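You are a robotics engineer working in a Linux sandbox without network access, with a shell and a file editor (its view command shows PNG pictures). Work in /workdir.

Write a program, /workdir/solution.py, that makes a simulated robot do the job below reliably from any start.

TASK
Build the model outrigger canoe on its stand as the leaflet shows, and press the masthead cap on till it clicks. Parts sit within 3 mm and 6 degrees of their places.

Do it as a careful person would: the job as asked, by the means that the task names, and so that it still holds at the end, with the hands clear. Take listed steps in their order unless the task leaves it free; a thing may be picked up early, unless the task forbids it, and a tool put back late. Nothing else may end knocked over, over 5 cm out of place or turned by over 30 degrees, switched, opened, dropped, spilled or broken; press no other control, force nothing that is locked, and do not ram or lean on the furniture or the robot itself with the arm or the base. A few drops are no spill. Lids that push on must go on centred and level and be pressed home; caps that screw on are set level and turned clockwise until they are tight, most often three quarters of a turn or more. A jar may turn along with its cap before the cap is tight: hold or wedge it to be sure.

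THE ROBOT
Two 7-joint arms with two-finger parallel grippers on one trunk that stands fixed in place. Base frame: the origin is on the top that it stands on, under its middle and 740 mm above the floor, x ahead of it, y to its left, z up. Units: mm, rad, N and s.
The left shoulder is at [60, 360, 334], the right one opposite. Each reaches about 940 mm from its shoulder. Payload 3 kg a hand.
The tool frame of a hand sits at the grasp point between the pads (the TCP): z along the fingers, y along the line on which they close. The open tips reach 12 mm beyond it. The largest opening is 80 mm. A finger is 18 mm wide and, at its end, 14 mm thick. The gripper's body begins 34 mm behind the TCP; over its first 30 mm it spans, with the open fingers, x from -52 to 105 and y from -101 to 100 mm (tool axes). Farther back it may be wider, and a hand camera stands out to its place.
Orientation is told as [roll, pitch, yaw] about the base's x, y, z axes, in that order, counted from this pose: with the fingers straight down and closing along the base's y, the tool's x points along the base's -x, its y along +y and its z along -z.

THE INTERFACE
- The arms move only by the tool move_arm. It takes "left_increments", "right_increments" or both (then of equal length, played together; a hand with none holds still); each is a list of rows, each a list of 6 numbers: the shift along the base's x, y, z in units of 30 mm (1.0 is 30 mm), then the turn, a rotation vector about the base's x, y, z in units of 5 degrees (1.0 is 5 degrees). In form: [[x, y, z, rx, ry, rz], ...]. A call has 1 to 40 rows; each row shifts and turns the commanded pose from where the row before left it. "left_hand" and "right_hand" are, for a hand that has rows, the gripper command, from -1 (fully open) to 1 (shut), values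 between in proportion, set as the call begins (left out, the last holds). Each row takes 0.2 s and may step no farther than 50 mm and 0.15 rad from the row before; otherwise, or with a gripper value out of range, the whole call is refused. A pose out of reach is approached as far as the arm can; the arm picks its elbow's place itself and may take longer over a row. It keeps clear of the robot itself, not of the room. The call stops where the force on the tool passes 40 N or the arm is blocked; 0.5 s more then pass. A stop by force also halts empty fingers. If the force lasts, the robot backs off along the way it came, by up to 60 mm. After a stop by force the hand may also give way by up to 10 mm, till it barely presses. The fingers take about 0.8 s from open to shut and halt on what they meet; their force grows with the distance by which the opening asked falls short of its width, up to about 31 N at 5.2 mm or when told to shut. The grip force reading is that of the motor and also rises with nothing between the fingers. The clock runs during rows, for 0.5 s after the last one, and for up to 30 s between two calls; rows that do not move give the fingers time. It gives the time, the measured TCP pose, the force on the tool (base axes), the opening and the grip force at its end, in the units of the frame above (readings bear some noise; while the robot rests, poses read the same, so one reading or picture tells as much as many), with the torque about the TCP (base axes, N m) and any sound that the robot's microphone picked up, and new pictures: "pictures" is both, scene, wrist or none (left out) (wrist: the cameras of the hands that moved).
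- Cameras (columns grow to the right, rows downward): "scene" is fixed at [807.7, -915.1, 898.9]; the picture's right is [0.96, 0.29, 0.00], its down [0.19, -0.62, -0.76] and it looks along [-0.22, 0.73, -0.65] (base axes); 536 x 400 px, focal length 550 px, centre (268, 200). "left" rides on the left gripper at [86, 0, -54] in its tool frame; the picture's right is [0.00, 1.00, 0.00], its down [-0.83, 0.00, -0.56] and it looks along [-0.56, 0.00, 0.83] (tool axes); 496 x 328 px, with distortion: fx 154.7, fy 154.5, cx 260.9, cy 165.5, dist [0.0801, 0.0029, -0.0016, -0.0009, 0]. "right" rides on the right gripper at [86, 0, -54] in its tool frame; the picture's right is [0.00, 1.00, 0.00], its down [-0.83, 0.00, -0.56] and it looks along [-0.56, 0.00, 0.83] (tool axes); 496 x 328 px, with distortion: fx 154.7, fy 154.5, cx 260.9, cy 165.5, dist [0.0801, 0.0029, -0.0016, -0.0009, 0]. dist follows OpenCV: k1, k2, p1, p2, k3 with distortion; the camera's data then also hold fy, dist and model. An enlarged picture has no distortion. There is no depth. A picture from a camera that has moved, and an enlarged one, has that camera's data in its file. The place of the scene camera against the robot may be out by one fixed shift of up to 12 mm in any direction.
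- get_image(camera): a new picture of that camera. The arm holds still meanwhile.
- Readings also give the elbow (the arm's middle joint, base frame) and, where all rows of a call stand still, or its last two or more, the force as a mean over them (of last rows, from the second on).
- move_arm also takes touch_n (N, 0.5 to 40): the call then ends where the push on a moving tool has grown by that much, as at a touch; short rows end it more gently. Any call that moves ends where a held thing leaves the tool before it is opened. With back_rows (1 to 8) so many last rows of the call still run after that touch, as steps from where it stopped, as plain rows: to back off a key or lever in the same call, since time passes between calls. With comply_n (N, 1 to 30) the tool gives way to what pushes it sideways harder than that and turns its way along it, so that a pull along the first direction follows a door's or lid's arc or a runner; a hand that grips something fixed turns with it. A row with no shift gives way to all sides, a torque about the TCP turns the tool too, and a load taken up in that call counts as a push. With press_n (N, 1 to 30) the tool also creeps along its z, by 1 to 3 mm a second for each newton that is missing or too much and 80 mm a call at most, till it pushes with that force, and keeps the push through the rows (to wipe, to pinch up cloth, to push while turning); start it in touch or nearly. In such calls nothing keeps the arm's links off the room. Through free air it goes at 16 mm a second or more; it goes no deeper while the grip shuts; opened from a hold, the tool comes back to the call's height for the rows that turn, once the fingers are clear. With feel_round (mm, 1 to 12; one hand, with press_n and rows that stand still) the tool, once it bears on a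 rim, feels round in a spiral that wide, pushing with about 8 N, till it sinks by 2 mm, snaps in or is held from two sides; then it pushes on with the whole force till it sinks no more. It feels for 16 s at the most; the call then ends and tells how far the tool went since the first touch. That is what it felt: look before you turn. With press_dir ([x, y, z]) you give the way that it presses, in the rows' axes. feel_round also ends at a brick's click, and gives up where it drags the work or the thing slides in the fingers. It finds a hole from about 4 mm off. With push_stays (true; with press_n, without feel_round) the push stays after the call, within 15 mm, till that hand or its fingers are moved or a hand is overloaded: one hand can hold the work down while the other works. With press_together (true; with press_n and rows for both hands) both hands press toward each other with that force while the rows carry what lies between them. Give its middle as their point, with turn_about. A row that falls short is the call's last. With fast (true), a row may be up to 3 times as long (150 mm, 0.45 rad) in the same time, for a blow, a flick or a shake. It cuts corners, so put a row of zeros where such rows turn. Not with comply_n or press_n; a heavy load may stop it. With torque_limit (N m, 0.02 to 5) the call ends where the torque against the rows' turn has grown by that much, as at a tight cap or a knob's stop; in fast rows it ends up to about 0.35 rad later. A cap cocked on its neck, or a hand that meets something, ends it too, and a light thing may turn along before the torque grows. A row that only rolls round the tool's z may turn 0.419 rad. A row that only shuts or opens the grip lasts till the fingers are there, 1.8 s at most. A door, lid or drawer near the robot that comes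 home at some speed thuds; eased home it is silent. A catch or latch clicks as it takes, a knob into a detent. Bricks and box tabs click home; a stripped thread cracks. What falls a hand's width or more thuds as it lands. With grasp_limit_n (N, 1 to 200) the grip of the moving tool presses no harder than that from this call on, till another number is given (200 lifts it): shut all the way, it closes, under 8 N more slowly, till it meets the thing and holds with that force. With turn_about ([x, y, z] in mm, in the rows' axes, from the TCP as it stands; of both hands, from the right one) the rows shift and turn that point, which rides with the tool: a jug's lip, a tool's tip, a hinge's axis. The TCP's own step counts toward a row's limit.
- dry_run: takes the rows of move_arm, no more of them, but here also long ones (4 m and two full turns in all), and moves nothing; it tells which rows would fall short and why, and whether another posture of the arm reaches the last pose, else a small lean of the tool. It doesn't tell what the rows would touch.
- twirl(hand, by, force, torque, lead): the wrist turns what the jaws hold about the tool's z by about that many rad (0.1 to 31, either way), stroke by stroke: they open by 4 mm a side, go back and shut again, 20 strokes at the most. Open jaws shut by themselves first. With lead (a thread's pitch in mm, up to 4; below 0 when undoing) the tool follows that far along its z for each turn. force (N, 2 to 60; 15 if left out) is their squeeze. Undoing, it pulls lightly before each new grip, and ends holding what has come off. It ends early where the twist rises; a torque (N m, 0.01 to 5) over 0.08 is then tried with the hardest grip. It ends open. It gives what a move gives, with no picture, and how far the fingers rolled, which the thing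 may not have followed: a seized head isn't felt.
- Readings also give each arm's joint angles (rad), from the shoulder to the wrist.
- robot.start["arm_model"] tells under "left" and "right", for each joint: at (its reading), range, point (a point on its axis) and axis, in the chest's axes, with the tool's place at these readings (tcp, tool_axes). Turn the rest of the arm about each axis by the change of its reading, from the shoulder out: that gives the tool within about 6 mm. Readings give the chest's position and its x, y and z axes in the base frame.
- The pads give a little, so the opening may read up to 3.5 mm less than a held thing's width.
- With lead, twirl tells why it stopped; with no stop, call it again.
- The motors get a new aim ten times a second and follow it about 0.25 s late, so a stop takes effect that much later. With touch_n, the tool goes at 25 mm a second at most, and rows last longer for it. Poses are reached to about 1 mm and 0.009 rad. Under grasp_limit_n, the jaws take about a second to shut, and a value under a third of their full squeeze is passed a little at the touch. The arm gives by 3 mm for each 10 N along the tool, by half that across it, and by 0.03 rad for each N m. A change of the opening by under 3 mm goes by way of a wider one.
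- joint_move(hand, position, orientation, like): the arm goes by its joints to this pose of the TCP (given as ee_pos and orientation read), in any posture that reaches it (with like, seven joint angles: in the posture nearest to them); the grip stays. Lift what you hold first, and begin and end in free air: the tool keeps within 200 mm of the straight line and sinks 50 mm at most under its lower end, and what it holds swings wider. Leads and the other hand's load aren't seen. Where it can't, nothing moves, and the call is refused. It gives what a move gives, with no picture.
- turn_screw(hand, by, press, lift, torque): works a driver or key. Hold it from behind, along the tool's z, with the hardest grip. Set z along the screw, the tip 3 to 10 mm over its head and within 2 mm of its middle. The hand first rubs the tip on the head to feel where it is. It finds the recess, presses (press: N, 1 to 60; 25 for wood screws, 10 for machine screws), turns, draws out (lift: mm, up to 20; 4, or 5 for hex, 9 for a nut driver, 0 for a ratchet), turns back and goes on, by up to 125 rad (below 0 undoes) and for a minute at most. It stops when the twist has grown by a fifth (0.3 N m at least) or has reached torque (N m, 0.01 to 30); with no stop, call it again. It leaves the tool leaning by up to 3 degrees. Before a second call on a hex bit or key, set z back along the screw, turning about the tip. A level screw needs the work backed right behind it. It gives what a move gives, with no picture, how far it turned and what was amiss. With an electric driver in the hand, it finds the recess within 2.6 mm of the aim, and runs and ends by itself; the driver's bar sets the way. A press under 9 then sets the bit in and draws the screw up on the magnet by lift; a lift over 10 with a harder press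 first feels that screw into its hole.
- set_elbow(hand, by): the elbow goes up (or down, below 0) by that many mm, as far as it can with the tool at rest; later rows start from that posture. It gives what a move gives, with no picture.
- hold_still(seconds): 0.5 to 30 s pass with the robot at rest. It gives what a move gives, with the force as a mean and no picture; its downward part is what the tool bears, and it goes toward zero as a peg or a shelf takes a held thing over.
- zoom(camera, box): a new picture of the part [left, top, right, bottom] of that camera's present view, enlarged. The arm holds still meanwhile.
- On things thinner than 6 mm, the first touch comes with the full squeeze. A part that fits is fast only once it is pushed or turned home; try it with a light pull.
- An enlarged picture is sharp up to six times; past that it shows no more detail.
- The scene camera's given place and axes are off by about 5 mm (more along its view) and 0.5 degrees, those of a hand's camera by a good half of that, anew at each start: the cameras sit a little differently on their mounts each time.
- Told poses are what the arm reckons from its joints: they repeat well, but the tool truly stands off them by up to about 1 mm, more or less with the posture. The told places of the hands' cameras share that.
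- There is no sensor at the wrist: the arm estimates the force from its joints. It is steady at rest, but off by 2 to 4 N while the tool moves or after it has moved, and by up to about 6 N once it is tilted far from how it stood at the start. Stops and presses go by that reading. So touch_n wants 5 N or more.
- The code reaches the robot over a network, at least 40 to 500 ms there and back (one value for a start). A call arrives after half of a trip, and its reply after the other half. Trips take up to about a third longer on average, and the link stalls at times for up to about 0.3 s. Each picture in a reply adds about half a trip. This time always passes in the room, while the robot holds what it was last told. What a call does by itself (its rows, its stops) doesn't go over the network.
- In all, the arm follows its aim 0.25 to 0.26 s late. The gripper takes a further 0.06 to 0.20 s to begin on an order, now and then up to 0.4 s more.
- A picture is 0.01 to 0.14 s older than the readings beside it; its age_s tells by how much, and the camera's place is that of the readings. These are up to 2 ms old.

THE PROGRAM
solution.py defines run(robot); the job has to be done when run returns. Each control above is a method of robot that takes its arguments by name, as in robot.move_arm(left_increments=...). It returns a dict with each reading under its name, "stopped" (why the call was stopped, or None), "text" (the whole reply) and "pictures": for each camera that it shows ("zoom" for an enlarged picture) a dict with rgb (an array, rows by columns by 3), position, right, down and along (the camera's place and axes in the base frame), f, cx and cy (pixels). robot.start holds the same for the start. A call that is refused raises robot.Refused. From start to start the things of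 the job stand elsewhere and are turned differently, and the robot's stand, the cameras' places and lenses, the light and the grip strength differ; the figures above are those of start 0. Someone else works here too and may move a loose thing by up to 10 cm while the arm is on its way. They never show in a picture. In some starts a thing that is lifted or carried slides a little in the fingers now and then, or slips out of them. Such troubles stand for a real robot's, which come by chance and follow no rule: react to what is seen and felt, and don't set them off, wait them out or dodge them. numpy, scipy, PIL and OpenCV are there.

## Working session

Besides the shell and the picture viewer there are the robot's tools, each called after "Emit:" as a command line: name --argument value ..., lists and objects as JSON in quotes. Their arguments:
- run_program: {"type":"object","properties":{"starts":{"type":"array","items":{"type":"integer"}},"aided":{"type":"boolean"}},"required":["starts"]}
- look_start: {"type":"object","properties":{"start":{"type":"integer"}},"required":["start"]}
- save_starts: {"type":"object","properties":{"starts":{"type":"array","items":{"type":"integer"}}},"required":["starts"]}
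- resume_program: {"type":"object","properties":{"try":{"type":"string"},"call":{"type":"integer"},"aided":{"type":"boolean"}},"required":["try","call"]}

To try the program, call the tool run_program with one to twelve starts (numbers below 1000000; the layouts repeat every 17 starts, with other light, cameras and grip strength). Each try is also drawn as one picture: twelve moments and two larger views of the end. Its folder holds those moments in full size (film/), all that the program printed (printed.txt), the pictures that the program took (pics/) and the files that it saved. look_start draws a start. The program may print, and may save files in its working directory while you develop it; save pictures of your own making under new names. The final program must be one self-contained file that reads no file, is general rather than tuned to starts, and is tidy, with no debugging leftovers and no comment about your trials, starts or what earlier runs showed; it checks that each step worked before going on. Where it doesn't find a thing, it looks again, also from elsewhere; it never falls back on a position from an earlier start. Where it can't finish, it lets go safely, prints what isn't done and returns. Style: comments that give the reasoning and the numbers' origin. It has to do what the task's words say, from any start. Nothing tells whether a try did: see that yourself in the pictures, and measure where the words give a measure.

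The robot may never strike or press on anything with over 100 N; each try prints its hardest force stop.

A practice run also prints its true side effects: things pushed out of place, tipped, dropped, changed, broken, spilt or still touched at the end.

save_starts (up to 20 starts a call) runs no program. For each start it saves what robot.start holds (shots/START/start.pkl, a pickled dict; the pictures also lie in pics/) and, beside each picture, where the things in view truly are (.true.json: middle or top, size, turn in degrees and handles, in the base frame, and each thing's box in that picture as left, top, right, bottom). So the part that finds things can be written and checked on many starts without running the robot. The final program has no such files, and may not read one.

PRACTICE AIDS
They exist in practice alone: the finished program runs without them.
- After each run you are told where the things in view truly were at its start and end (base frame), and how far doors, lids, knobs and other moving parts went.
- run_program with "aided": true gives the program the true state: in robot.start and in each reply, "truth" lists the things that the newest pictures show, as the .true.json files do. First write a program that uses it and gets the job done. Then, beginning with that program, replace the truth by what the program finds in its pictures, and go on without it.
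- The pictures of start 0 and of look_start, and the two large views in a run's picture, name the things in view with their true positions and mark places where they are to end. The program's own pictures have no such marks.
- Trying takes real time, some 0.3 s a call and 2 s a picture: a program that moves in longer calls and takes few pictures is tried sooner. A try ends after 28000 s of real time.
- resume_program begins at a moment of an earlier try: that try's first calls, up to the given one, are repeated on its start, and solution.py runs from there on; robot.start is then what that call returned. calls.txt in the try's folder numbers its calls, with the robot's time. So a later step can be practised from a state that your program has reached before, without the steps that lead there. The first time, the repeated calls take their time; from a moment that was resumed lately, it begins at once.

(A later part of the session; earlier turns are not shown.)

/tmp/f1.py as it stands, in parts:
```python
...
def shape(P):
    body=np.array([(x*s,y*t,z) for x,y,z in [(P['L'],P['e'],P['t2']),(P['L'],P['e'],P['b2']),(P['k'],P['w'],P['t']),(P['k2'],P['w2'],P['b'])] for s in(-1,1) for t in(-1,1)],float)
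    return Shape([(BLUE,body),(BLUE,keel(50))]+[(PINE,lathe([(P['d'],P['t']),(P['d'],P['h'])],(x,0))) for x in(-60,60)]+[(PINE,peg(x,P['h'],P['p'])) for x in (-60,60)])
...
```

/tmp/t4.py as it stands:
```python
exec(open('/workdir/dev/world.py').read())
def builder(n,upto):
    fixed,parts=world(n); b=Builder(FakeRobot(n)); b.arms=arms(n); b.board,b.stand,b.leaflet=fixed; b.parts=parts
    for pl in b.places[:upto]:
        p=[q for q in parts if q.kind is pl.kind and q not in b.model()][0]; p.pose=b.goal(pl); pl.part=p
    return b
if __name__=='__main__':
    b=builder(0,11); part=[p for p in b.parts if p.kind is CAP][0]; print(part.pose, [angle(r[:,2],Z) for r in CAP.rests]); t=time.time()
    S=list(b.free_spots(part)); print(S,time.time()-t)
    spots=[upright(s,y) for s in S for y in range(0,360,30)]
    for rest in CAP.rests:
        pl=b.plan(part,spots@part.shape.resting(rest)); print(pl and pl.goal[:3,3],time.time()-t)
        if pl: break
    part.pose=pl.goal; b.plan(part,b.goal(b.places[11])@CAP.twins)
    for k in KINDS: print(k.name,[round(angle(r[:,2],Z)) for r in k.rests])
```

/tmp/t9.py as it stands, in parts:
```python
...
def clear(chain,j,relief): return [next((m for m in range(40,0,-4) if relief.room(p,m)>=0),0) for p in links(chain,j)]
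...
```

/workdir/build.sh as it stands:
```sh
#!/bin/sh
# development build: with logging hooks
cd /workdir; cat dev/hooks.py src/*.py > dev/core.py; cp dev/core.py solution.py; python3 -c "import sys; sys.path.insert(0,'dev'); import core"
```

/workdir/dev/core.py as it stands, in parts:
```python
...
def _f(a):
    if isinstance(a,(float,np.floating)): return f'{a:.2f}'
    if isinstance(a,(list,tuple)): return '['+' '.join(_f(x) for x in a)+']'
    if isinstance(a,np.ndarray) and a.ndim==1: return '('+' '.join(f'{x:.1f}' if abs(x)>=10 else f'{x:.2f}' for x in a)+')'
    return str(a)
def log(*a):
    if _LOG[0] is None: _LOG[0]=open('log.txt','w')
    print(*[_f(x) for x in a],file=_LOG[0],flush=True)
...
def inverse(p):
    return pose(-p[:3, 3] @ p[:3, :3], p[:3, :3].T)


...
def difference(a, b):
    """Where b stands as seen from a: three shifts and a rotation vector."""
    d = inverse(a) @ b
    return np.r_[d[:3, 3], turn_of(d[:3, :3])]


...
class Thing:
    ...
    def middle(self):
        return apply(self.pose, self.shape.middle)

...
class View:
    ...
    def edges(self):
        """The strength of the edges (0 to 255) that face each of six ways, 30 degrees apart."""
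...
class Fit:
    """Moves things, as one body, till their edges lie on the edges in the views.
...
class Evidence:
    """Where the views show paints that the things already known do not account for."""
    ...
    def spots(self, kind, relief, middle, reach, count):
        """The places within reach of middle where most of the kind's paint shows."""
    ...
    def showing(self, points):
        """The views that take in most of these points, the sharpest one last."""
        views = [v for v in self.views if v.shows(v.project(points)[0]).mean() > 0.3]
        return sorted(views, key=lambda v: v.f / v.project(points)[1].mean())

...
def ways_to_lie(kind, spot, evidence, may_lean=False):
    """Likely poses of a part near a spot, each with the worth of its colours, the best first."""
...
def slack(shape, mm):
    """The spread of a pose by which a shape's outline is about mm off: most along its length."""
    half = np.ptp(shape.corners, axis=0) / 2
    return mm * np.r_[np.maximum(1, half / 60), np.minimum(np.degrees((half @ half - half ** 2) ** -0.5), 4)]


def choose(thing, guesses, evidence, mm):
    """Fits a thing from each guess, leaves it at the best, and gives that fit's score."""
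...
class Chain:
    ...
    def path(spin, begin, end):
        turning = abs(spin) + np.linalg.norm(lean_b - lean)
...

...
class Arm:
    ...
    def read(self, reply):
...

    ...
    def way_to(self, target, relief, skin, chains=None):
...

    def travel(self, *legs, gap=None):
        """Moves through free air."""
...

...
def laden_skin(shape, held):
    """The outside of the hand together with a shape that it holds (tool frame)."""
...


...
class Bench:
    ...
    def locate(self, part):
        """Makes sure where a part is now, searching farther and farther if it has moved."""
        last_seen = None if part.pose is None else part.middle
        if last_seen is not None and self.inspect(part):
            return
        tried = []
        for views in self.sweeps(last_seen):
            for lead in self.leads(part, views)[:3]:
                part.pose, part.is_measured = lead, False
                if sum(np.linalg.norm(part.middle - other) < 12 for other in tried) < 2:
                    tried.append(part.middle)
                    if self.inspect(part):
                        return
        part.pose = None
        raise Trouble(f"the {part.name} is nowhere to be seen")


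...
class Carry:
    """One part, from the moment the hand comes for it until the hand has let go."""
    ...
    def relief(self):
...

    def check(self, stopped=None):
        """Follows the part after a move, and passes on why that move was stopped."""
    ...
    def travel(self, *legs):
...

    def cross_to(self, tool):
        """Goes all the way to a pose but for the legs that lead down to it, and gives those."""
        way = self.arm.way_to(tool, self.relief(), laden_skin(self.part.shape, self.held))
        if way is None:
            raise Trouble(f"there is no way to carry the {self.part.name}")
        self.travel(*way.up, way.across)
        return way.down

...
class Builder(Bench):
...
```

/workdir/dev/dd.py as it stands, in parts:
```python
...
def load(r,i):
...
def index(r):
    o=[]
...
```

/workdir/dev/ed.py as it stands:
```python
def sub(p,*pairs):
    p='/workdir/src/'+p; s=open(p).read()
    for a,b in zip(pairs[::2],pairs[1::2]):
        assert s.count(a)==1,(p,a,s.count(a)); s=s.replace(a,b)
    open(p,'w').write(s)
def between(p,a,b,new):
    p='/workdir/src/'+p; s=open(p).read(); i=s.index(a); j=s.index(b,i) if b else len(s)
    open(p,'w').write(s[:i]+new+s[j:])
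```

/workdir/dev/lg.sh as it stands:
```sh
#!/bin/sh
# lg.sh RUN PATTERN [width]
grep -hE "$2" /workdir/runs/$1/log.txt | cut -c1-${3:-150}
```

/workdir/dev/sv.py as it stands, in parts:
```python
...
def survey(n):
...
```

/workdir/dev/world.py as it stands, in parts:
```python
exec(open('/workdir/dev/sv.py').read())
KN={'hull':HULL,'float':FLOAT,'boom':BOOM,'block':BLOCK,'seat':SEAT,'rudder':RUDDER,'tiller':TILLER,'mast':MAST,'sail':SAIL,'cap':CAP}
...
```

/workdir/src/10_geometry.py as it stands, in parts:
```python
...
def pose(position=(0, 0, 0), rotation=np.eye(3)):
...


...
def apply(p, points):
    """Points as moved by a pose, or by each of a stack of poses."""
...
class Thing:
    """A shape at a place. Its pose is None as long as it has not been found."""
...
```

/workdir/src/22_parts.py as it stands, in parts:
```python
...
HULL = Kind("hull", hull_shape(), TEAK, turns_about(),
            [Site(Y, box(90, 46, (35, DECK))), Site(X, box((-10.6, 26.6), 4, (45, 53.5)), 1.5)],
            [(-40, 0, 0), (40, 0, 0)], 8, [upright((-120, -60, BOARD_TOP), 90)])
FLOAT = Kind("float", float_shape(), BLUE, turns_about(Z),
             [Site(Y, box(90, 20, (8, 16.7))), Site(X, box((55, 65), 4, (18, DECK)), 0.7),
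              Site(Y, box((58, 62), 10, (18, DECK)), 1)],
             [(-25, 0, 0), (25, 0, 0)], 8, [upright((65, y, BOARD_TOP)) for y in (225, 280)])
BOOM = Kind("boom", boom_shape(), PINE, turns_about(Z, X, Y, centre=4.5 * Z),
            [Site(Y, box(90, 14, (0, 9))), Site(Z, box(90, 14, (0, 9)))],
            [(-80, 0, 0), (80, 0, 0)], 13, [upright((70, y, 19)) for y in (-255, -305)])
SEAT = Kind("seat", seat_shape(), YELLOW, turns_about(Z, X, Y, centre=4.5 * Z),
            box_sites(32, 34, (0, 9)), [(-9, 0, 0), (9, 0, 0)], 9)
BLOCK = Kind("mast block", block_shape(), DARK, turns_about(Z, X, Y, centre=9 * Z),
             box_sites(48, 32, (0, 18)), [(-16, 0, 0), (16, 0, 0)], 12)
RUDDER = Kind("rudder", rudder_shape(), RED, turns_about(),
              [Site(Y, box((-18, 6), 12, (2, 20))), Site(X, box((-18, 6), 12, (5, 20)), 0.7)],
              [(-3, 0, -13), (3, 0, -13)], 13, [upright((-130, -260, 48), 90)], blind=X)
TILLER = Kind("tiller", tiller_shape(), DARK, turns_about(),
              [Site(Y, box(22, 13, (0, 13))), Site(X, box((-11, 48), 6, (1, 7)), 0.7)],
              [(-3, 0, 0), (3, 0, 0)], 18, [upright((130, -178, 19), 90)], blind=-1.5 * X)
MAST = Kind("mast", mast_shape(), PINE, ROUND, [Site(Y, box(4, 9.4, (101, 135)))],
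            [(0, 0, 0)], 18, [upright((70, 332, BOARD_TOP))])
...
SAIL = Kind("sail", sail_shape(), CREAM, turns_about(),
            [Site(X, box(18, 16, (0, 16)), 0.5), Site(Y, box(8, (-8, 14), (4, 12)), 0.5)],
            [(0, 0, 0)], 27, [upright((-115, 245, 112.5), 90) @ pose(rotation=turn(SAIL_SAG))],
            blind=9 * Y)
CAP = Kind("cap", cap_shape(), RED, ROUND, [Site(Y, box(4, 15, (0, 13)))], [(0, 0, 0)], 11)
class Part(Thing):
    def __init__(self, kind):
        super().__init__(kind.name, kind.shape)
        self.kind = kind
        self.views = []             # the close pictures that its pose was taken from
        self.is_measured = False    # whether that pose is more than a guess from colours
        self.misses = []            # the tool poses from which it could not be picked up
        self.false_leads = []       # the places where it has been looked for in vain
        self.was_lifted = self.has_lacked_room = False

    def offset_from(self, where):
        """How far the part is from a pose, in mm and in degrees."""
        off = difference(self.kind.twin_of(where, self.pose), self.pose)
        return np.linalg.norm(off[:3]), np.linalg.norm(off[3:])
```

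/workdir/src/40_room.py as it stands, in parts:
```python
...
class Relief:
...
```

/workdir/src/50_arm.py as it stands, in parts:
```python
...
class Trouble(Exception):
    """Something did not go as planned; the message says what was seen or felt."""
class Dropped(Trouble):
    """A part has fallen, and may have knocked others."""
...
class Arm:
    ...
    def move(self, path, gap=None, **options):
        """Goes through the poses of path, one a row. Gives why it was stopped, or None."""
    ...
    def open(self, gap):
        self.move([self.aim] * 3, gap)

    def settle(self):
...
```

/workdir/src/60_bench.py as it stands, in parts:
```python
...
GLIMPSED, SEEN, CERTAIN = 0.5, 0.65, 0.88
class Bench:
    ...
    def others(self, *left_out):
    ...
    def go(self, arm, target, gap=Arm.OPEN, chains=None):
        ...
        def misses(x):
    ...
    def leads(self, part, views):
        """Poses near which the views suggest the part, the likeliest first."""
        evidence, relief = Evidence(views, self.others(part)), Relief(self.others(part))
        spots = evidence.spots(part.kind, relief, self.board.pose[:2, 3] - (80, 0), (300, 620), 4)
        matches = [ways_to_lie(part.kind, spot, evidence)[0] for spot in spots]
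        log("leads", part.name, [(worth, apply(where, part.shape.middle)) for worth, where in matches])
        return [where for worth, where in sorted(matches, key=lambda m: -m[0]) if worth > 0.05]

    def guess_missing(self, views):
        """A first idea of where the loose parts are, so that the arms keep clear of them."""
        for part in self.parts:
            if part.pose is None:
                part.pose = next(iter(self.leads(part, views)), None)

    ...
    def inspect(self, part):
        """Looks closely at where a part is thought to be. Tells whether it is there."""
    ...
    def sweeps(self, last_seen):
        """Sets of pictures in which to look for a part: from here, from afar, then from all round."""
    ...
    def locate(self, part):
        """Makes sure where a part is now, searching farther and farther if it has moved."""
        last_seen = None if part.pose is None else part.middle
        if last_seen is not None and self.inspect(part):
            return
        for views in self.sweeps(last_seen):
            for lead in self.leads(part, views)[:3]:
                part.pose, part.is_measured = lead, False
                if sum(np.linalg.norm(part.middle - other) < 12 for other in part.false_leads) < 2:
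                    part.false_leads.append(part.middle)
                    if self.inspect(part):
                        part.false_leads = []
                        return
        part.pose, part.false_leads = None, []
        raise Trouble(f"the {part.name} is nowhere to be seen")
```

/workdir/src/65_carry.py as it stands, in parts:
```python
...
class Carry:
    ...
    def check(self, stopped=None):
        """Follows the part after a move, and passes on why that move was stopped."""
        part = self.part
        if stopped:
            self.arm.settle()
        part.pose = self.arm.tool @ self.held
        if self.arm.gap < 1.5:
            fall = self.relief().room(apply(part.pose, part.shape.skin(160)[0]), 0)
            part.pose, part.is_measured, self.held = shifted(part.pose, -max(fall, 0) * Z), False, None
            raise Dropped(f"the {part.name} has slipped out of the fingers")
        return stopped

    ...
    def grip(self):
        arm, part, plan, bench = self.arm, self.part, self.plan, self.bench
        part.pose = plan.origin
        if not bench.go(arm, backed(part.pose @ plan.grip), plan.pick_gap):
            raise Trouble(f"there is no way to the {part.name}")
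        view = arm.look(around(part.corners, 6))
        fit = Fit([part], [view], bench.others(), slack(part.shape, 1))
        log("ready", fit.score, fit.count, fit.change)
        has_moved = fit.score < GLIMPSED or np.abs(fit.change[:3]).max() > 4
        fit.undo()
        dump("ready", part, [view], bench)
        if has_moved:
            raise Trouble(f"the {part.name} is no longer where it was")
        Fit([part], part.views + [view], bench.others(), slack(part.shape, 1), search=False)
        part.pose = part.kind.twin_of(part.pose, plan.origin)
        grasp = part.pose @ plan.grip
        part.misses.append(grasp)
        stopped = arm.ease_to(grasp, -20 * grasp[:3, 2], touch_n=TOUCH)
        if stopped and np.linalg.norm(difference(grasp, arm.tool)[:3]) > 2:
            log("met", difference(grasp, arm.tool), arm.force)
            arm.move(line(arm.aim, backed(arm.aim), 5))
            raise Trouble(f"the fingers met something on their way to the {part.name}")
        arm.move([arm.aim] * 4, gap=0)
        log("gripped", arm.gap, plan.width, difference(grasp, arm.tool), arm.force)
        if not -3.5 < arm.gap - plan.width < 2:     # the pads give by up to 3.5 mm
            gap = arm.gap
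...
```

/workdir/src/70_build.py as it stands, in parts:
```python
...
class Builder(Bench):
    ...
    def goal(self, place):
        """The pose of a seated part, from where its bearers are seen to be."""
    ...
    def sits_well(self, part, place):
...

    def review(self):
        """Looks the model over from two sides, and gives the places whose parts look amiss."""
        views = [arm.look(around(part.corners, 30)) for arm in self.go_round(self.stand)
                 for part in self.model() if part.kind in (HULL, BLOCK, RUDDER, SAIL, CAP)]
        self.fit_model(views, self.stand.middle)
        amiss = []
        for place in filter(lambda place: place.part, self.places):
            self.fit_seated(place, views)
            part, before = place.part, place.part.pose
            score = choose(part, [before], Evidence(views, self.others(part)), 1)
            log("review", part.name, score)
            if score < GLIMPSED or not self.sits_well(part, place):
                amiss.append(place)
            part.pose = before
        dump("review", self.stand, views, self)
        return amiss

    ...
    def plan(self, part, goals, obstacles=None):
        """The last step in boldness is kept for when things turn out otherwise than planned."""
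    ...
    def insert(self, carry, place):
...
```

```bash
cd /workdir && cat > /tmp/e2.py <<'EOF'
import sys; sys.path.insert(0,'/workdir/dev')
from ed import *
sub('22_parts.py','''        self.false_leads = []       # the places where it has been looked for in vain
''','')
between('60_bench.py','        for views in self.sweeps(last_seen):\n','        raise Trouble(f"the {part.name} is nowhere',
'''        tried = []
        for views in self.sweeps(last_seen):
            for lead in self.leads(part, views)[:3]:
                part.pose, part.is_measured = lead, False
                if sum(np.linalg.norm(part.middle - other) < 12 for other in tried) < 2:
                    tried.append(part.middle)
                    if self.inspect(part):
                        return
        part.pose = None
''')
between('60_bench.py','        spots = evidence.spots(part.kind, relief, self.board','    def guess_missing',
'''        leads = []
        for spot in evidence.spots(part.kind, relief, self.board.pose[:2, 3] - (80, 0), (300, 550), 4):
            worth, where = ways_to_lie(part.kind, spot, evidence)[0]
            if worth > 0.05:    # wood in shade has the colours of some parts, but not their edges
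                leads.append((choose(Thing("", part.shape), [where], evidence, 3) + worth / 3, where))
        log("leads", part.name, [(worth, apply(where, part.shape.middle)) for worth, where in leads])
        return [where for _, where in sorted(leads, key=lambda lead: -lead[0])]

''')
sub('65_carry.py',
'''        part.pose = plan.origin
        if not bench.go(''','''        part.pose = plan.origin
        part.misses.append(part.pose @ plan.grip)       # till it has been lifted
        if not bench.go(''',
'''        part.misses.append(grasp)
''','',
'''        if has_moved:
''','''        if has_moved:
            part.misses.pop()
''',
'''            raise Dropped(f"the''','''            self.arm.open(self.plan.width)
            raise Dropped(f"the''')
sub('50_arm.py','''        self.move([self.aim] * 3, gap)
''','''        for _ in range(3):      # a stop halts the fingers too
            if not self.move([self.aim] * 3, gap):
                break
''')
sub('70_build.py',
'''            part, before = place.part, place.part.pose
            score = choose(part, [before], Evidence(views, self.others(part)), 1)
            log("review", part.name, score)
            if score < GLIMPSED or not self.sits_well(part, place):
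                amiss.append(place)
            part.pose = before
''','''            if not self.looks_right(place, Evidence(views, self.others(place.part))):
                amiss.append(place)
''',
'''    def review(self):''','''    def looks_right(self, place, evidence):
        """A half hidden part fits the pictures in several poses; one of the best has to sit well."""
        part, before = place.part, place.part.pose
        fits = [(choose(part, [guess], evidence, 1), self.sits_well(part, place))
                for guess in (before, self.goal(place) @ place.sag)]
        log("review", part.name, fits)
        part.pose = before
        return any(sits_well and score > max(GLIMPSED, max(fits)[0] - 0.03) for score, sits_well in fits)

    def review(self):''')
EOF
python3 /tmp/e2.py && ./build.sh && grep -n "class Thing" -A12 src/10_geometry.py && cat dev/world.py | head -60
```

```text
202:class Thing:
203-    """A shape at a place. Its pose is None as long as it has not been found."""
204-
205-    def __init__(self, name, shape, where=None):
206-        self.name, self.shape, self.pose = name, shape, where
207-
208-    @property
209-    def middle(self):
210-        return apply(self.pose, self.shape.middle)
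211-
212-    @property
213-    def corners(self):
214-        return apply(self.pose, self.shape.corners)
exec(open('/workdir/dev/sv.py').read())
KN={'hull':HULL,'float':FLOAT,'boom':BOOM,'block':BLOCK,'seat':SEAT,'rudder':RUDDER,'tiller':TILLER,'mast':MAST,'sail':SAIL,'cap':CAP}
class FakeRobot:
    def __init__(s,n): s.start=pickle.load(open(f'/workdir/shots/{n}/start.pkl','rb'))
def arms(n):
    A=[Arm(FakeRobot(n),s,[]) for s in('left','right')]
    for a in A: a.aim=a.tool=a.parking; a.joints=a.chains[0].follow(np.array([-.09,-.7,-.1,2.61,-.07,1.23,-.14]),a.parking)[0]
    for a in A: a.chain=a.chains[0]
    return A
def world(n):
    T=lay.truths(n); B=[t for t in T if t['name']=='canoe work board'][0]['centre']
    board=Thing('board',BOARD,upright((B[0],B[1],0))); stand=Thing('stand',STAND,board.pose@STAND_ON_BOARD)
    L=[t for t in T if 'leaflet' in t['name']]; L=L[0] if L else dict(centre=[205.4,-7.6,0],yaw=94.3) if n==8 else dict(centre=[B[0]-296,B[1],0],yaw=90)
    leaf=Thing('leaflet',LEAFLET,upright((*L['centre'][:2],0),L['yaw']-90)@pose((96,0,0)))
    parts=[]; rel=Relief([board,stand])
    for t in T:
        k=KN.get(t['name'].split()[-1])
        if k in (None,SAIL,MAST,RUDDER,TILLER,BOOM): continue
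        p=Part(k); R=turn(t['yaw']*Z)@(turn(t['tilt']*X) if t['tilt']>60 else np.eye(3))
        p.pose=pose(t['centre']-R@k.shape.middle,R)
        if 10<t['tilt']<60: p.pose=bedded(k.shape,p.pose,rel)
        else: p.pose=shifted(p.pose,-rel.room(np.vstack([p.corners,apply(p.pose,k.shape.skin(400)[0])]),0)*Z)
        parts.append(p)
    for k in (SAIL,MAST,RUDDER,TILLER,BOOM):
        for h in k.homes: p=Part(k); p.pose=board.pose@h; parts.append(p)
    return [board,stand,leaf],parts
S=lambda x,z,yaw=0,y=0: upright((x,y,z),yaw)
ORDER=[(HULL,[S(0,0)]),(FLOAT,[S(0,0,0,80),S(0,0,0,-80)]),(BOOM,[S(60,44,90),S(-60,44,90)]),(SEAT,[S(-99,44)]),(BLOCK,[S(8,44)]),(RUDDER,[S(-153,44)]),(TILLER,[S(-153,64)]),(MAST,[S(8,44)]),(SAIL,[S(8,179)]),(CAP,[S(8,196)])]

def bedded(shape, where, relief):
    """The pose, tilted like the ground under it and set down on that ground."""
    skin = shape.skin(160)[0]
    points = apply(where, skin)
    middle = points.mean(0)
    slope = np.linalg.lstsq((points - middle)[:, :2], relief.under(points, -1), rcond=None)[0]
    where = nudge(pose(middle), np.r_[0, 0, 0, turn_of(swing(Z, (*-slope, 1)))]) @ where
    return shifted(where, (1 - relief.room(apply(where, skin), -1)) * Z)
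```

```bash
cd /workdir && python3 - <<'EOF'
import sys; sys.path.insert(0,'/workdir/dev')
from ed import *
sub('65_carry.py','''            part.misses.pop()
''','')
EOF
./build.sh && cat dev/sv.py | head -30; cat > /tmp/s3.py <<'EOF'
exec(open('/tmp/t4.py').read().split("if __name__")[0])
core.dump=lambda *a:None
L=[]; core.log=lambda *a:L.append(' '.join(hooks._f(x) for x in a))
for n in map(int,sys.argv[1:]):
    b=builder(n,0); W=survey(n)[0]; views=W[2:18]
    truth={}
    for p in b.parts:
        if not any(p.offset_from(b.board.pose@h)[0]<6 for h in p.kind.homes): truth[p]=p.middle; p.pose=None
    order=[SAIL,HULL,FLOAT,MAST,BOOM,RUDDER,BLOCK,TILLER,SEAT,CAP]; b.parts.sort(key=lambda p:order.index(p.kind))
    t=time.time(); L.clear(); b.guess_missing(views)
    print(n,round(time.time()-t),[(p.name,None if p.pose is None else round(np.linalg.norm(p.middle-m))) for p,m in truth.items()])
    print('\n'.join(l[:170] for l in L if 'leads' in l))
EOF
(python3 /tmp/s3.py 0 2 4 2>&1 | tail -n 22 > /tmp/a.txt &  python3 /tmp/s3.py 5 7 8 2>&1 | tail -n 22; wait; cat /tmp/a.txt)
```

```text
exec(open('/workdir/dev/dv.py').read())
import hooks, lay
def _plog(*a): print(*[hooks._f(x) for x in a])
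core.log=_plog
def unpack(d): return View(d,d['pose'],d['grey'],[Thing('f',fingers_shape(round(g)),p) for g,p in d['hands']]+[Thing(n,{k.name:k for k in KINDS}[n].shape,p) for n,p in d.get('load',[])],d['station'])
def survey(n):
    d=pickle.load(open(sorted(glob.glob(f'/workdir/runs/*_start{n}/survey.pkl'))[-1],'rb'))
    return [unpack(v) for v in d['views']],Thing('board',BOARD,d['stand']@inverse(STAND_ON_BOARD)),Thing('stand',STAND,d['stand']),d
KINDS=[HULL,SAIL,MAST,FLOAT,FLOAT,BOOM,BOOM,RUDDER,TILLER,BLOCK,SEAT,CAP]
5 37 [('float', 3), ('float', 4), ('mast block', 208), ('seat', 2), ('cap', 2)]
leads float [[1.09 (706.9 166.2 40.5)] [1.11 (392.4 139.6 40.5)]]
leads float [[1.09 (706.9 166.2 40.5)]]
leads mast block [[0.54 (427.2 -503.3 9.00)] [0.63 (458.3 -713.2 9.00)] [0.60 (423.9 -501.1 21.0)] [0.33 (276.3 -643.2 9.00)]]
leads seat [[0.81 (504.0 -333.4 16.5)]]
leads cap [[0.70 (489.2 -137.8 19.5)]]
7 34 [('float', 3), ('mast block', 12), ('seat', 2), ('cap', 3)]
leads float [[1.17 (489.4 352.3 40.5)] [1.15 (495.4 353.3 28.5)]]
leads mast block [[0.98 (621.5 -359.1 9.00)] [0.96 (621.7 -358.9 9.00)] [0.39 (316.4 -72.9 9.00)] [0.28 (379.5 -256.3 28.0)]]
leads seat [[1.12 (366.2 -404.7 4.50)]]
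leads cap [[0.73 (684.2 -50.2 7.50)]]
8 31 [('float', 3), ('mast block', 11), ('seat', 1), ('cap', 2)]
leads float [[1.04 (523.2 422.6 28.5)]]
leads mast block [[0.86 (513.2 -359.3 9.00)] [0.29 (461.7 379.2 9.00)] [0.87 (513.1 -359.3 9.00)] [0.39 (303.3 38.5 24.0)]]
leads seat [[1.22 (272.5 -267.7 4.50)]]
leads cap [[0.84 (434.1 269.7 19.5)]]
0 34 [('float', 3), ('mast block', 3), ('seat', 1), ('cap', 3)]
leads float [[1.13 (527.0 439.1 28.5)]]
leads mast block [[1.21 (387.8 -315.2 21.0)] [1.21 (387.3 -315.2 21.0)] [0.54 (274.7 125.1 24.0)] [0.43 (268.3 15.6 24.0)]]
leads seat [[1.21 (451.9 -338.5 16.5)]]
leads cap [[0.95 (405.1 419.7 8.26)]]
2 30 [('float', 2), ('mast block', 521), ('seat', 10), ('cap', 15)]
leads float [[1.10 (648.3 309.8 10.0)]]
leads mast block [[0.61 (537.6 -517.5 9.00)] [0.66 (458.9 -709.9 9.00)] [0.61 (545.5 -519.2 9.00)] [0.74 (372.9 -29.3 16.0)]]
leads seat [[1.09 (369.3 -490.9 4.50)]]
leads cap [[0.94 (549.6 210.1 9.00)]]
4 39 [('hull', 6), ('mast block', 11), ('seat', 1), ('cap', 2)]
leads hull [[0.88 (348.5 -150.0 42.0)] [0.31 (677.5 188.2 27.9)] [0.89 (349.1 -152.8 42.0)]]
leads mast block [[1.03 (531.5 -468.8 9.00)] [0.28 (225.8 -595.0 9.00)] [1.06 (531.4 -468.8 9.00)] [0.44 (375.2 -150.2 21.0)]]
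leads seat [[0.66 (552.3 -290.5 16.5)]]
leads cap [[0.78 (433.7 -54.6 19.5)]]
```

```bash
cd /workdir && cat > /tmp/s4.py <<'EOF'
exec(open('/tmp/t4.py').read().split("if __name")[0])
core.dump=lambda *a:None
core.log=lambda *a:None
for n in map(int,sys.argv[1:]):
    b=builder(n,0); W,bd,st,_=survey(n); views=W[2:18]
    D=bd.pose@inverse(b.board.pose)
    p=[q for q in b.parts if q.kind is BLOCK][0]; m=p.middle; p.pose=None
    ev,rel=Evidence(views,b.others(p)),Relief(b.others(p))
    print(n,'board off',difference(bd.pose,b.board.pose))
    for spot in ev.spots(p.kind,rel,b.board.pose[:2,3]-(80,0),(300,550),5):
        w,where=ways_to_lie(p.kind,spot,ev)[0]; t=Thing('',p.shape,where); vs=ev.showing(t.corners)[-4:]; mid=t.middle
        f=Fit([t],vs,ev.known,slack(t.shape,3))
        print('  ',apply(inverse(b.board.pose),spot).round(),apply(inverse(b.board.pose),mid).round(),'err',round(np.linalg.norm(mid-m)),'worth %.2f score %.2f'%(w,f.score),f.count,len(vs))
EOF
(python3 /tmp/s4.py 0 2 4 2>&1 | tail -n 22 > /tmp/a.txt &  python3 /tmp/s4.py 5 7 8 2>&1 | tail -n 22; wait; cat /tmp/a.txt); dev/lg.sh '019_start*' 'leads mast block' 200 | head -14
```

```text
5 board off [-0.48 -0.44 -0.    0.    0.    0.02]
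   [-146. -370.    0.] [-128. -363.    9.] err 11 worth 0.31 score 0.44 50 1
   [-113. -550.    0.] [ -97. -573.    9.] err 208 worth 0.42 score 0.49 58 1
   [-116. -346.   12.] [-131. -361.   21.] err 9 worth 0.30 score 0.49 59 1
   [-281. -514.    0.] [-279. -503.    9.] err 206 worth 0.15 score 0.28 85 1
   [-107. -388.    0.] [-130. -365.    9.] err 11 worth 0.30 score 0.43 44 1
7 board off [ 0.05 -0.13  0.    0.    0.   -0.01]
   [ 100. -367.    0.] [ 117. -369.    9.] err 12 worth 0.52 score 0.81 66 1
   [ 142. -370.    0.] [ 117. -369.    9.] err 12 worth 0.52 score 0.79 66 1
   [-191.  -88.    0.] [-189.  -83.    9.] err 416 worth 0.10 score 0.36 144 4
   [-131. -286.   12.] [-126. -266.   28.] err 258 worth 0.06 score 0.26 56 2
   [-176.    2.    0.] [-183.  -17.   24.] err 460 worth 0.09 score 0.47 220 4
8 board off [-0.3   0.16  0.    0.    0.   -0.17]
   [  22. -361.    0.] [   8. -369.    9.] err 11 worth 0.37 score 0.74 80 1
   [-56. 365.   0.] [-43. 369.   9.] err 744 worth 0.11 score 0.23 110 2
   [ -14. -379.    0.] [   8. -369.    9.] err 11 worth 0.37 score 0.75 80 1
   [-200.   35.    0.] [-202.   29.   24.] err 451 worth 0.07 score 0.37 133 3
   [-179.  -94.    0.] [-196.  -72.   16.] err 361 worth 0.05 score 0.33 138 4
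0 board off [-0.02 -0.01 -0.    0.    0.    0.01]
   [ -56. -319.   12.] [ -67. -325.   21.] err 3 worth 0.73 score 0.97 174 4
   [ -86. -346.   12.] [ -68. -325.   21.] err 3 worth 0.73 score 0.97 175 4
   [-176.  131.    0.] [-180.  115.   24.] err 457 worth 0.11 score 0.50 107 3
   [-173.   -7.    0.] [-187.    6.   24.] err 354 worth 0.11 score 0.40 167 4
   [-176.  173.    0.] [-176.  172.   24.] err 511 worth 0.07 score 0.65 108 4
2 board off [ 0.12 -0.06  0.    0.    0.   -0.3 ]
   [ -29. -379.    0.] [ -17. -378.    9.] err 9 worth 0.49 score 0.45 81 1
   [-110. -550.    0.] [ -96. -570.    9.] err 199 worth 0.42 score 0.52 59 1
   [  10. -367.    0.] [ -10. -379.    9.] err 14 worth 0.49 score 0.44 78 1
   [-182.  122.    0.] [-182.  111.   16.] err 521 worth 0.13 score 0.70 164 4
   [-176.   29.    0.] [-184.   38.   16.] err 453 worth 0.08 score 0.56 168 4
4 board off [-0.39 -0.24  0.    0.    0.   -0.02]
   [  34. -367.    0.] [  27. -379.    9.] err 12 worth 0.54 score 0.85 75 1
   [-272. -520.    0.] [-279. -505.    9.] err 326 worth 0.26 score 0.19 35 1
   [  16. -403.    0.] [  26. -379.    9.] err 11 worth 0.54 score 0.88 75 1
   [-137.  -76.   12.] [-130.  -58.   21.] err 355 worth 0.16 score 0.38 62 4
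   [-110. -550.    0.] [ -94. -574.    9.] err 227 worth 0.25 score 0.41 67 1
leads mast block [[0.54 (530.6 -469.6 9.00)] [0.20 (408.4 -665.0 9.00)] [0.54 (530.5 -469.7 9.00)] [0.15 (374.4 -153.7 21.0)]]
leads mast block [[0.24 (424.7 -502.0 9.00)] [0.34 (458.5 -704.1 9.00)] [0.34 (458.4 -704.2 9.00)] [0.32 (450.1 -701.7 9.00)]]
leads mast block [[0.36 (401.0 -783.1 9.00)] [0.00 (177.8 -765.5 9.00)] [0.00 (177.8 -723.5 9.00)] [0.00 (177.8 -681.5 9.00)]]
leads mast block [[0.25 (428.0 -501.9 9.00)] [0.36 (458.3 -707.2 9.00)] [0.34 (446.8 -702.3 9.00)] [0.36 (458.3 -707.2 9.00)]]
leads mast block [[0.39 (398.7 -789.6 9.00)] [0.00 (177.8 -765.5 9.00)] [0.00 (177.8 -723.5 9.00)] [0.00 (177.8 -681.5 9.00)]]
leads mast block [[0.43 (459.6 -701.3 9.00)] [0.27 (427.4 -502.3 9.00)] [0.41 (445.2 -703.0 9.00)] [0.43 (459.6 -701.1 9.00)]]
leads mast block [[0.38 (403.6 -785.0 9.00)] [0.00 (177.8 -765.5 9.00)] [0.00 (177.8 -723.5 9.00)] [0.00 (177.8 -681.5 9.00)]]
leads mast block [[0.30 (463.1 -662.0 9.00)] [0.13 (389.5 -439.2 9.00)] [0.29 (463.2 -662.0 9.00)] [0.27 (445.7 -645.0 16.0)]]
leads mast block [[0.00 (178.0 -715.6 9.00)] [0.00 (178.0 -673.6 9.00)] [0.00 (178.0 -631.6 9.00)] [0.00 (178.0 -589.6 9.00)]]
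leads mast block [[0.28 (459.2 -662.9 9.00)] [0.12 (388.5 -439.0 9.00)] [0.12 (365.1 -78.9 24.0)] [0.26 (445.1 -647.0 16.0)]]
leads mast block [[0.39 (514.3 -359.0 9.00)] [0.39 (514.4 -359.0 9.00)] [0.10 (461.9 386.1 9.00)] [0.07 (320.6 -70.6 24.0)]]
leads mast block [[0.49 (581.5 -190.6 21.0)] [0.49 (581.8 -190.7 21.0)] [0.21 (366.3 -93.6 9.00)] [0.23 (365.3 96.4 24.0)]]
leads mast block [[0.47 (520.9 -356.6 9.00)] [0.47 (521.0 -356.6 9.00)] [0.09 (324.5 -601.5 16.0)] [0.05 (376.1 13.9 16.0)]]
leads mast block [[0.43 (617.1 -372.7 9.00)] [0.09 (444.8 -45.5 21.0)] [0.07 (428.5 -79.7 21.0)] [0.02 (439.7 -74.3 65.0)]]
```

```bash
cd /workdir && python3 - <<'EOF'
import sys; sys.path.insert(0,'/workdir/dev')
from ed import *
between('60_bench.py','        leads = []\n','        log("leads"',
'''        leads, middle, reach = [], self.board.pose[:2, 3] - (80, 0), (340, 550)     # the table's top
        for spot in evidence.spots(part.kind, relief, middle, reach, 5):
            worth, where = ways_to_lie(part.kind, spot, evidence)[0]
            lead = Thing("", part.shape, where)
            if worth > 0.05 and (np.abs(lead.middle[:2] - middle) < reach).all():
                # Wood in shade has the colours of some parts, but not their edges.
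                leads.append((worth * choose(lead, [where], evidence, 3), where))
''')
EOF
./build.sh; (python3 /tmp/s3.py 0 2 4 2>&1 | grep -v leads | tail -n 22 > /tmp/a.txt &  python3 /tmp/s3.py 5 7 8 2>&1 | grep -v leads| tail -n 22; wait; cat /tmp/a.txt); cat /tmp/t5.py; cat /tmp/t11.py
```

```text
5 49 [('float', 4), ('float', 28), ('mast block', 11), ('seat', 2), ('cap', 2)]
7 47 [('float', 3), ('mast block', 12), ('seat', 2), ('cap', 3)]
8 42 [('float', 3), ('mast block', 11), ('seat', 1), ('cap', 2)]
0 44 [('float', 3), ('mast block', 3), ('seat', 1), ('cap', 3)]
2 40 [('float', 2), ('mast block', 13), ('seat', 10), ('cap', 15)]
4 54 [('hull', 1), ('mast block', 12), ('seat', 1), ('cap', 2)]
exec(open('/tmp/t4.py').read().split("if __name__")[0])
core.log=lambda *a:None
for n in map(int,sys.argv[1:]):
    b=builder(n,0); out=[]
    for place in b.places:
        places=[p for p in b.places if p.kind is place.kind and not p.part]
        part=sorted([p for p in b.loose() if p.kind is place.kind],key=lambda p:abs(p.pose[2,2]-12))[0]; tw=part.kind.twins; s=part.name[-5:]
        if Relief([p for p in b.loose() if p is not part]).room(apply(part.pose,part.shape.skin(400)[0]),0)<-3: s+='(UNDER)'
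        for k in range(3):
            pl=b.plan(part,np.concatenate([b.goal(p)@tw for p in places]))
            if pl: s+=f' {pl.cost:.1f}'; break
            spots=[upright(sp,y) for sp in b.free_spots(part) for y in range(0,360,30)]
            for rest in part.kind.rests:
                q=b.plan(part,spots@part.shape.resting(rest))
                if q: break
            s+=f' aside {q.cost:.1f} lean {angle((q.origin@q.grip)[:3,2],-Z):.0f}' if q else ' STUCK'
            if not q: break
            part.pose=q.goal
        p=places[pl.goal_index//len(tw)] if pl else places[0]
        p.part=part; part.pose=b.goal(p)
        if not pl or k or pl.cost>2.1 or (n,part.kind) in((7,CAP),(11,CAP)) or 'UNDER' in s: out.append(s)
    print(n,'; '.join(out),flush=True)
exec(open('/tmp/t4.py').read().split("if __name__")[0])
L=[]; core.log=lambda *a:L.append(a)
rng=np.random.default_rng(0)
def aside(b,part):
    spots=[upright(sp,y) for sp in b.free_spots(part) for y in range(0,360,30)]
    for rest in part.kind.rests:
        q=b.plan(part,spots@part.shape.resting(rest))
        if q: return q
def d(pl):
    if not pl: return 'None'
    y,l=yaw_and_lean(pl.origin@pl.grip); a=L[-1]; k=[i for i,x in enumerate(a) if isinstance(x,str) and x=='caution'][0]
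    return f'{pl.arm.side} {pl.cost:.1f} w{pl.width:.0f} yaw{y:.0f} lean{l[1]:.0f} {a[k+1]} legs{a[k+3:k+5]}'
for n in map(int,sys.argv[1:]):
  for k in range(4):
    b=builder(n,5); b.leaflet.pose=b.leaflet.pose@upright((*rng.normal(size=2)*2,0),rng.normal()*.5)
    part=[p for p in b.parts if p.kind is SEAT][0]; t=time.time(); part.has_lacked_room=True
    print(n,d(b.plan(part,b.goal(b.places[5])@SEAT.twins)),'| aside',d(aside(b,part)),round(time.time()-t),flush=True)
```

```bash
cd /workdir && (python3 /tmp/t5.py 0 1 2 3 4 5 6 7 2>&1 | tail -n 22 > /tmp/a.txt &  python3 /tmp/t5.py 8 9 10 11 12 13 14 15 16 2>&1 | tail -n 22; wait; cat /tmp/a.txt); python3 - <<'EOF'
import pickle
for n in range(17):
    s=pickle.load(open(f'/workdir/shots/{n}/start.pkl','rb')); print(n,s['left_ee_pos'],end='; ')
EOF
```

```text
8 seat STUCK; iller 2.2
9 iller 2.1
10 iller 2.1
11 iller 2.2; cap 0.2
12 seat 3.1; iller 2.2
13 iller 2.2; cap 2.7
14 iller 2.1
15 iller 2.2
16 iller 2.2
0 iller 2.2; cap aside 0.8 lean 27 2.4
1 float 2.1; iller 2.1
2 float aside 5.4 lean 30 3.1; iller 2.1
3 iller 2.2; cap 2.3
4 hull 2.2; iller 2.1
5 iller 2.1
6 seat 4.6; iller 2.1
7 iller 2.2; cap STUCK
0 [494.6, 261.5, 253.1]; 1 [494.0, 263.6, 276.5]; 2 [605.7, 148.6, 323.2]; 3 [527.2, 349.6, 294.4]; 4 [622.4, 279.0, 251.4]; 5 [530.6, 149.6, 303.0]; 6 [646.3, 182.2, 265.7]; 7 [473.9, 235.7, 289.5]; 8 [546.8, 264.5, 282.5]; 9 [507.2, 162.6, 292.3]; 10 [570.1, 271.2, 307.7]; 11 [549.2, 245.8, 290.5]; 12 [477.4, 346.1, 332.3]; 13 [502.1, 379.9, 349.0]; 14 [663.8, 202.8, 253.2]; 15 [455.4, 254.9, 320.9]; 16 [461.5, 258.0, 355.3]; 
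```

```bash
cd /workdir && (python3 /tmp/t11.py 8 2>&1 | tail -n 4 > /tmp/a.txt & python3 /tmp/smoke.py 5 2>&1 | tail -n 5; wait; cat /tmp/a.txt)
cat > dev/exp_drop.py <<'EOF'


_KEYS = [494.6, 494.0, 605.7, 527.2, 622.4, 530.6, 646.3, 473.9, 546.8, 507.2, 570.1, 549.2, 477.4, 502.1, 663.8, 455.4, 461.5]
# part: share of the level crossing at which it is dropped (0 = right after the lift, 2 = over its place)
_DROPS = {0: {"sail": 0.0}, 1: {"sail": 0.5}, 5: {"mast": 0.0, "cap": 0.5}, 9: {"mast": 0.6, "seat": 0.8}, 10: {"rudder": 0.0, "tiller": 0.5},
          11: {"rudder": 0.6, "tiller": 0.0}, 15: {"float": 0.6, "cap": 0.9}, 3: {"mast block": 0.85, "boom": 0.7}, 7: {"hull": 0.7, "cap": 2},
          13: {"sail": 2}, 14: {"mast": 2, "tiller": 2}, 16: {"rudder": 2, "float": 2}}
_NOW = {}
_init = Builder.__init__
def init(self, robot):
    _init(self, robot)
    _NOW.update(_DROPS.get(_KEYS.index(robot.start["left_ee_pos"][0]), {}))
Builder.__init__ = init
def _drop(self):
    arm = self.arm
    log("FORCED DROP", self.part.name, self.part.middle)
    arm.move([arm.aim] * 6, gap=self.plan.width + 14)
    arm.move([arm.aim] * 5, gap=0)
    log("gap", arm.gap)
    self.check()
def cross_to(self, tool):
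    way = self.arm.way_to(tool, self.relief(), laden_skin(self.part.shape, self.held))
    if way is None:
        raise Trouble(f"there is no way to carry the {self.part.name}")
    share = _NOW.pop(self.part.name, None)
    if share == 0:
        _drop(self)
    elif share is not None:
        self.travel(*way.up, way.across[:max(1, int(share * len(way.across)))])
        _drop(self)
        return self.cross_to(tool)
    self.travel(*way.up, way.across)
    return way.down
Carry.cross_to = cross_to
EOF
cat dev/core.py dev/exp_drop.py > solution.py; python3 -c "import solution"
```

```text
[] 501.79999999998006

8 right 5.5 w46 yaw-92 lean38 0.6 legs(2, 1) | aside None 17
8 right 5.5 w46 yaw-92 lean38 0.6 legs(2, 1) | aside None 17
8 right 5.5 w46 yaw-92 lean38 0.6 legs(2, 1) | aside None 16
8 right 5.5 w46 yaw-92 lean38 0.6 legs(2, 1) | aside None 15
```

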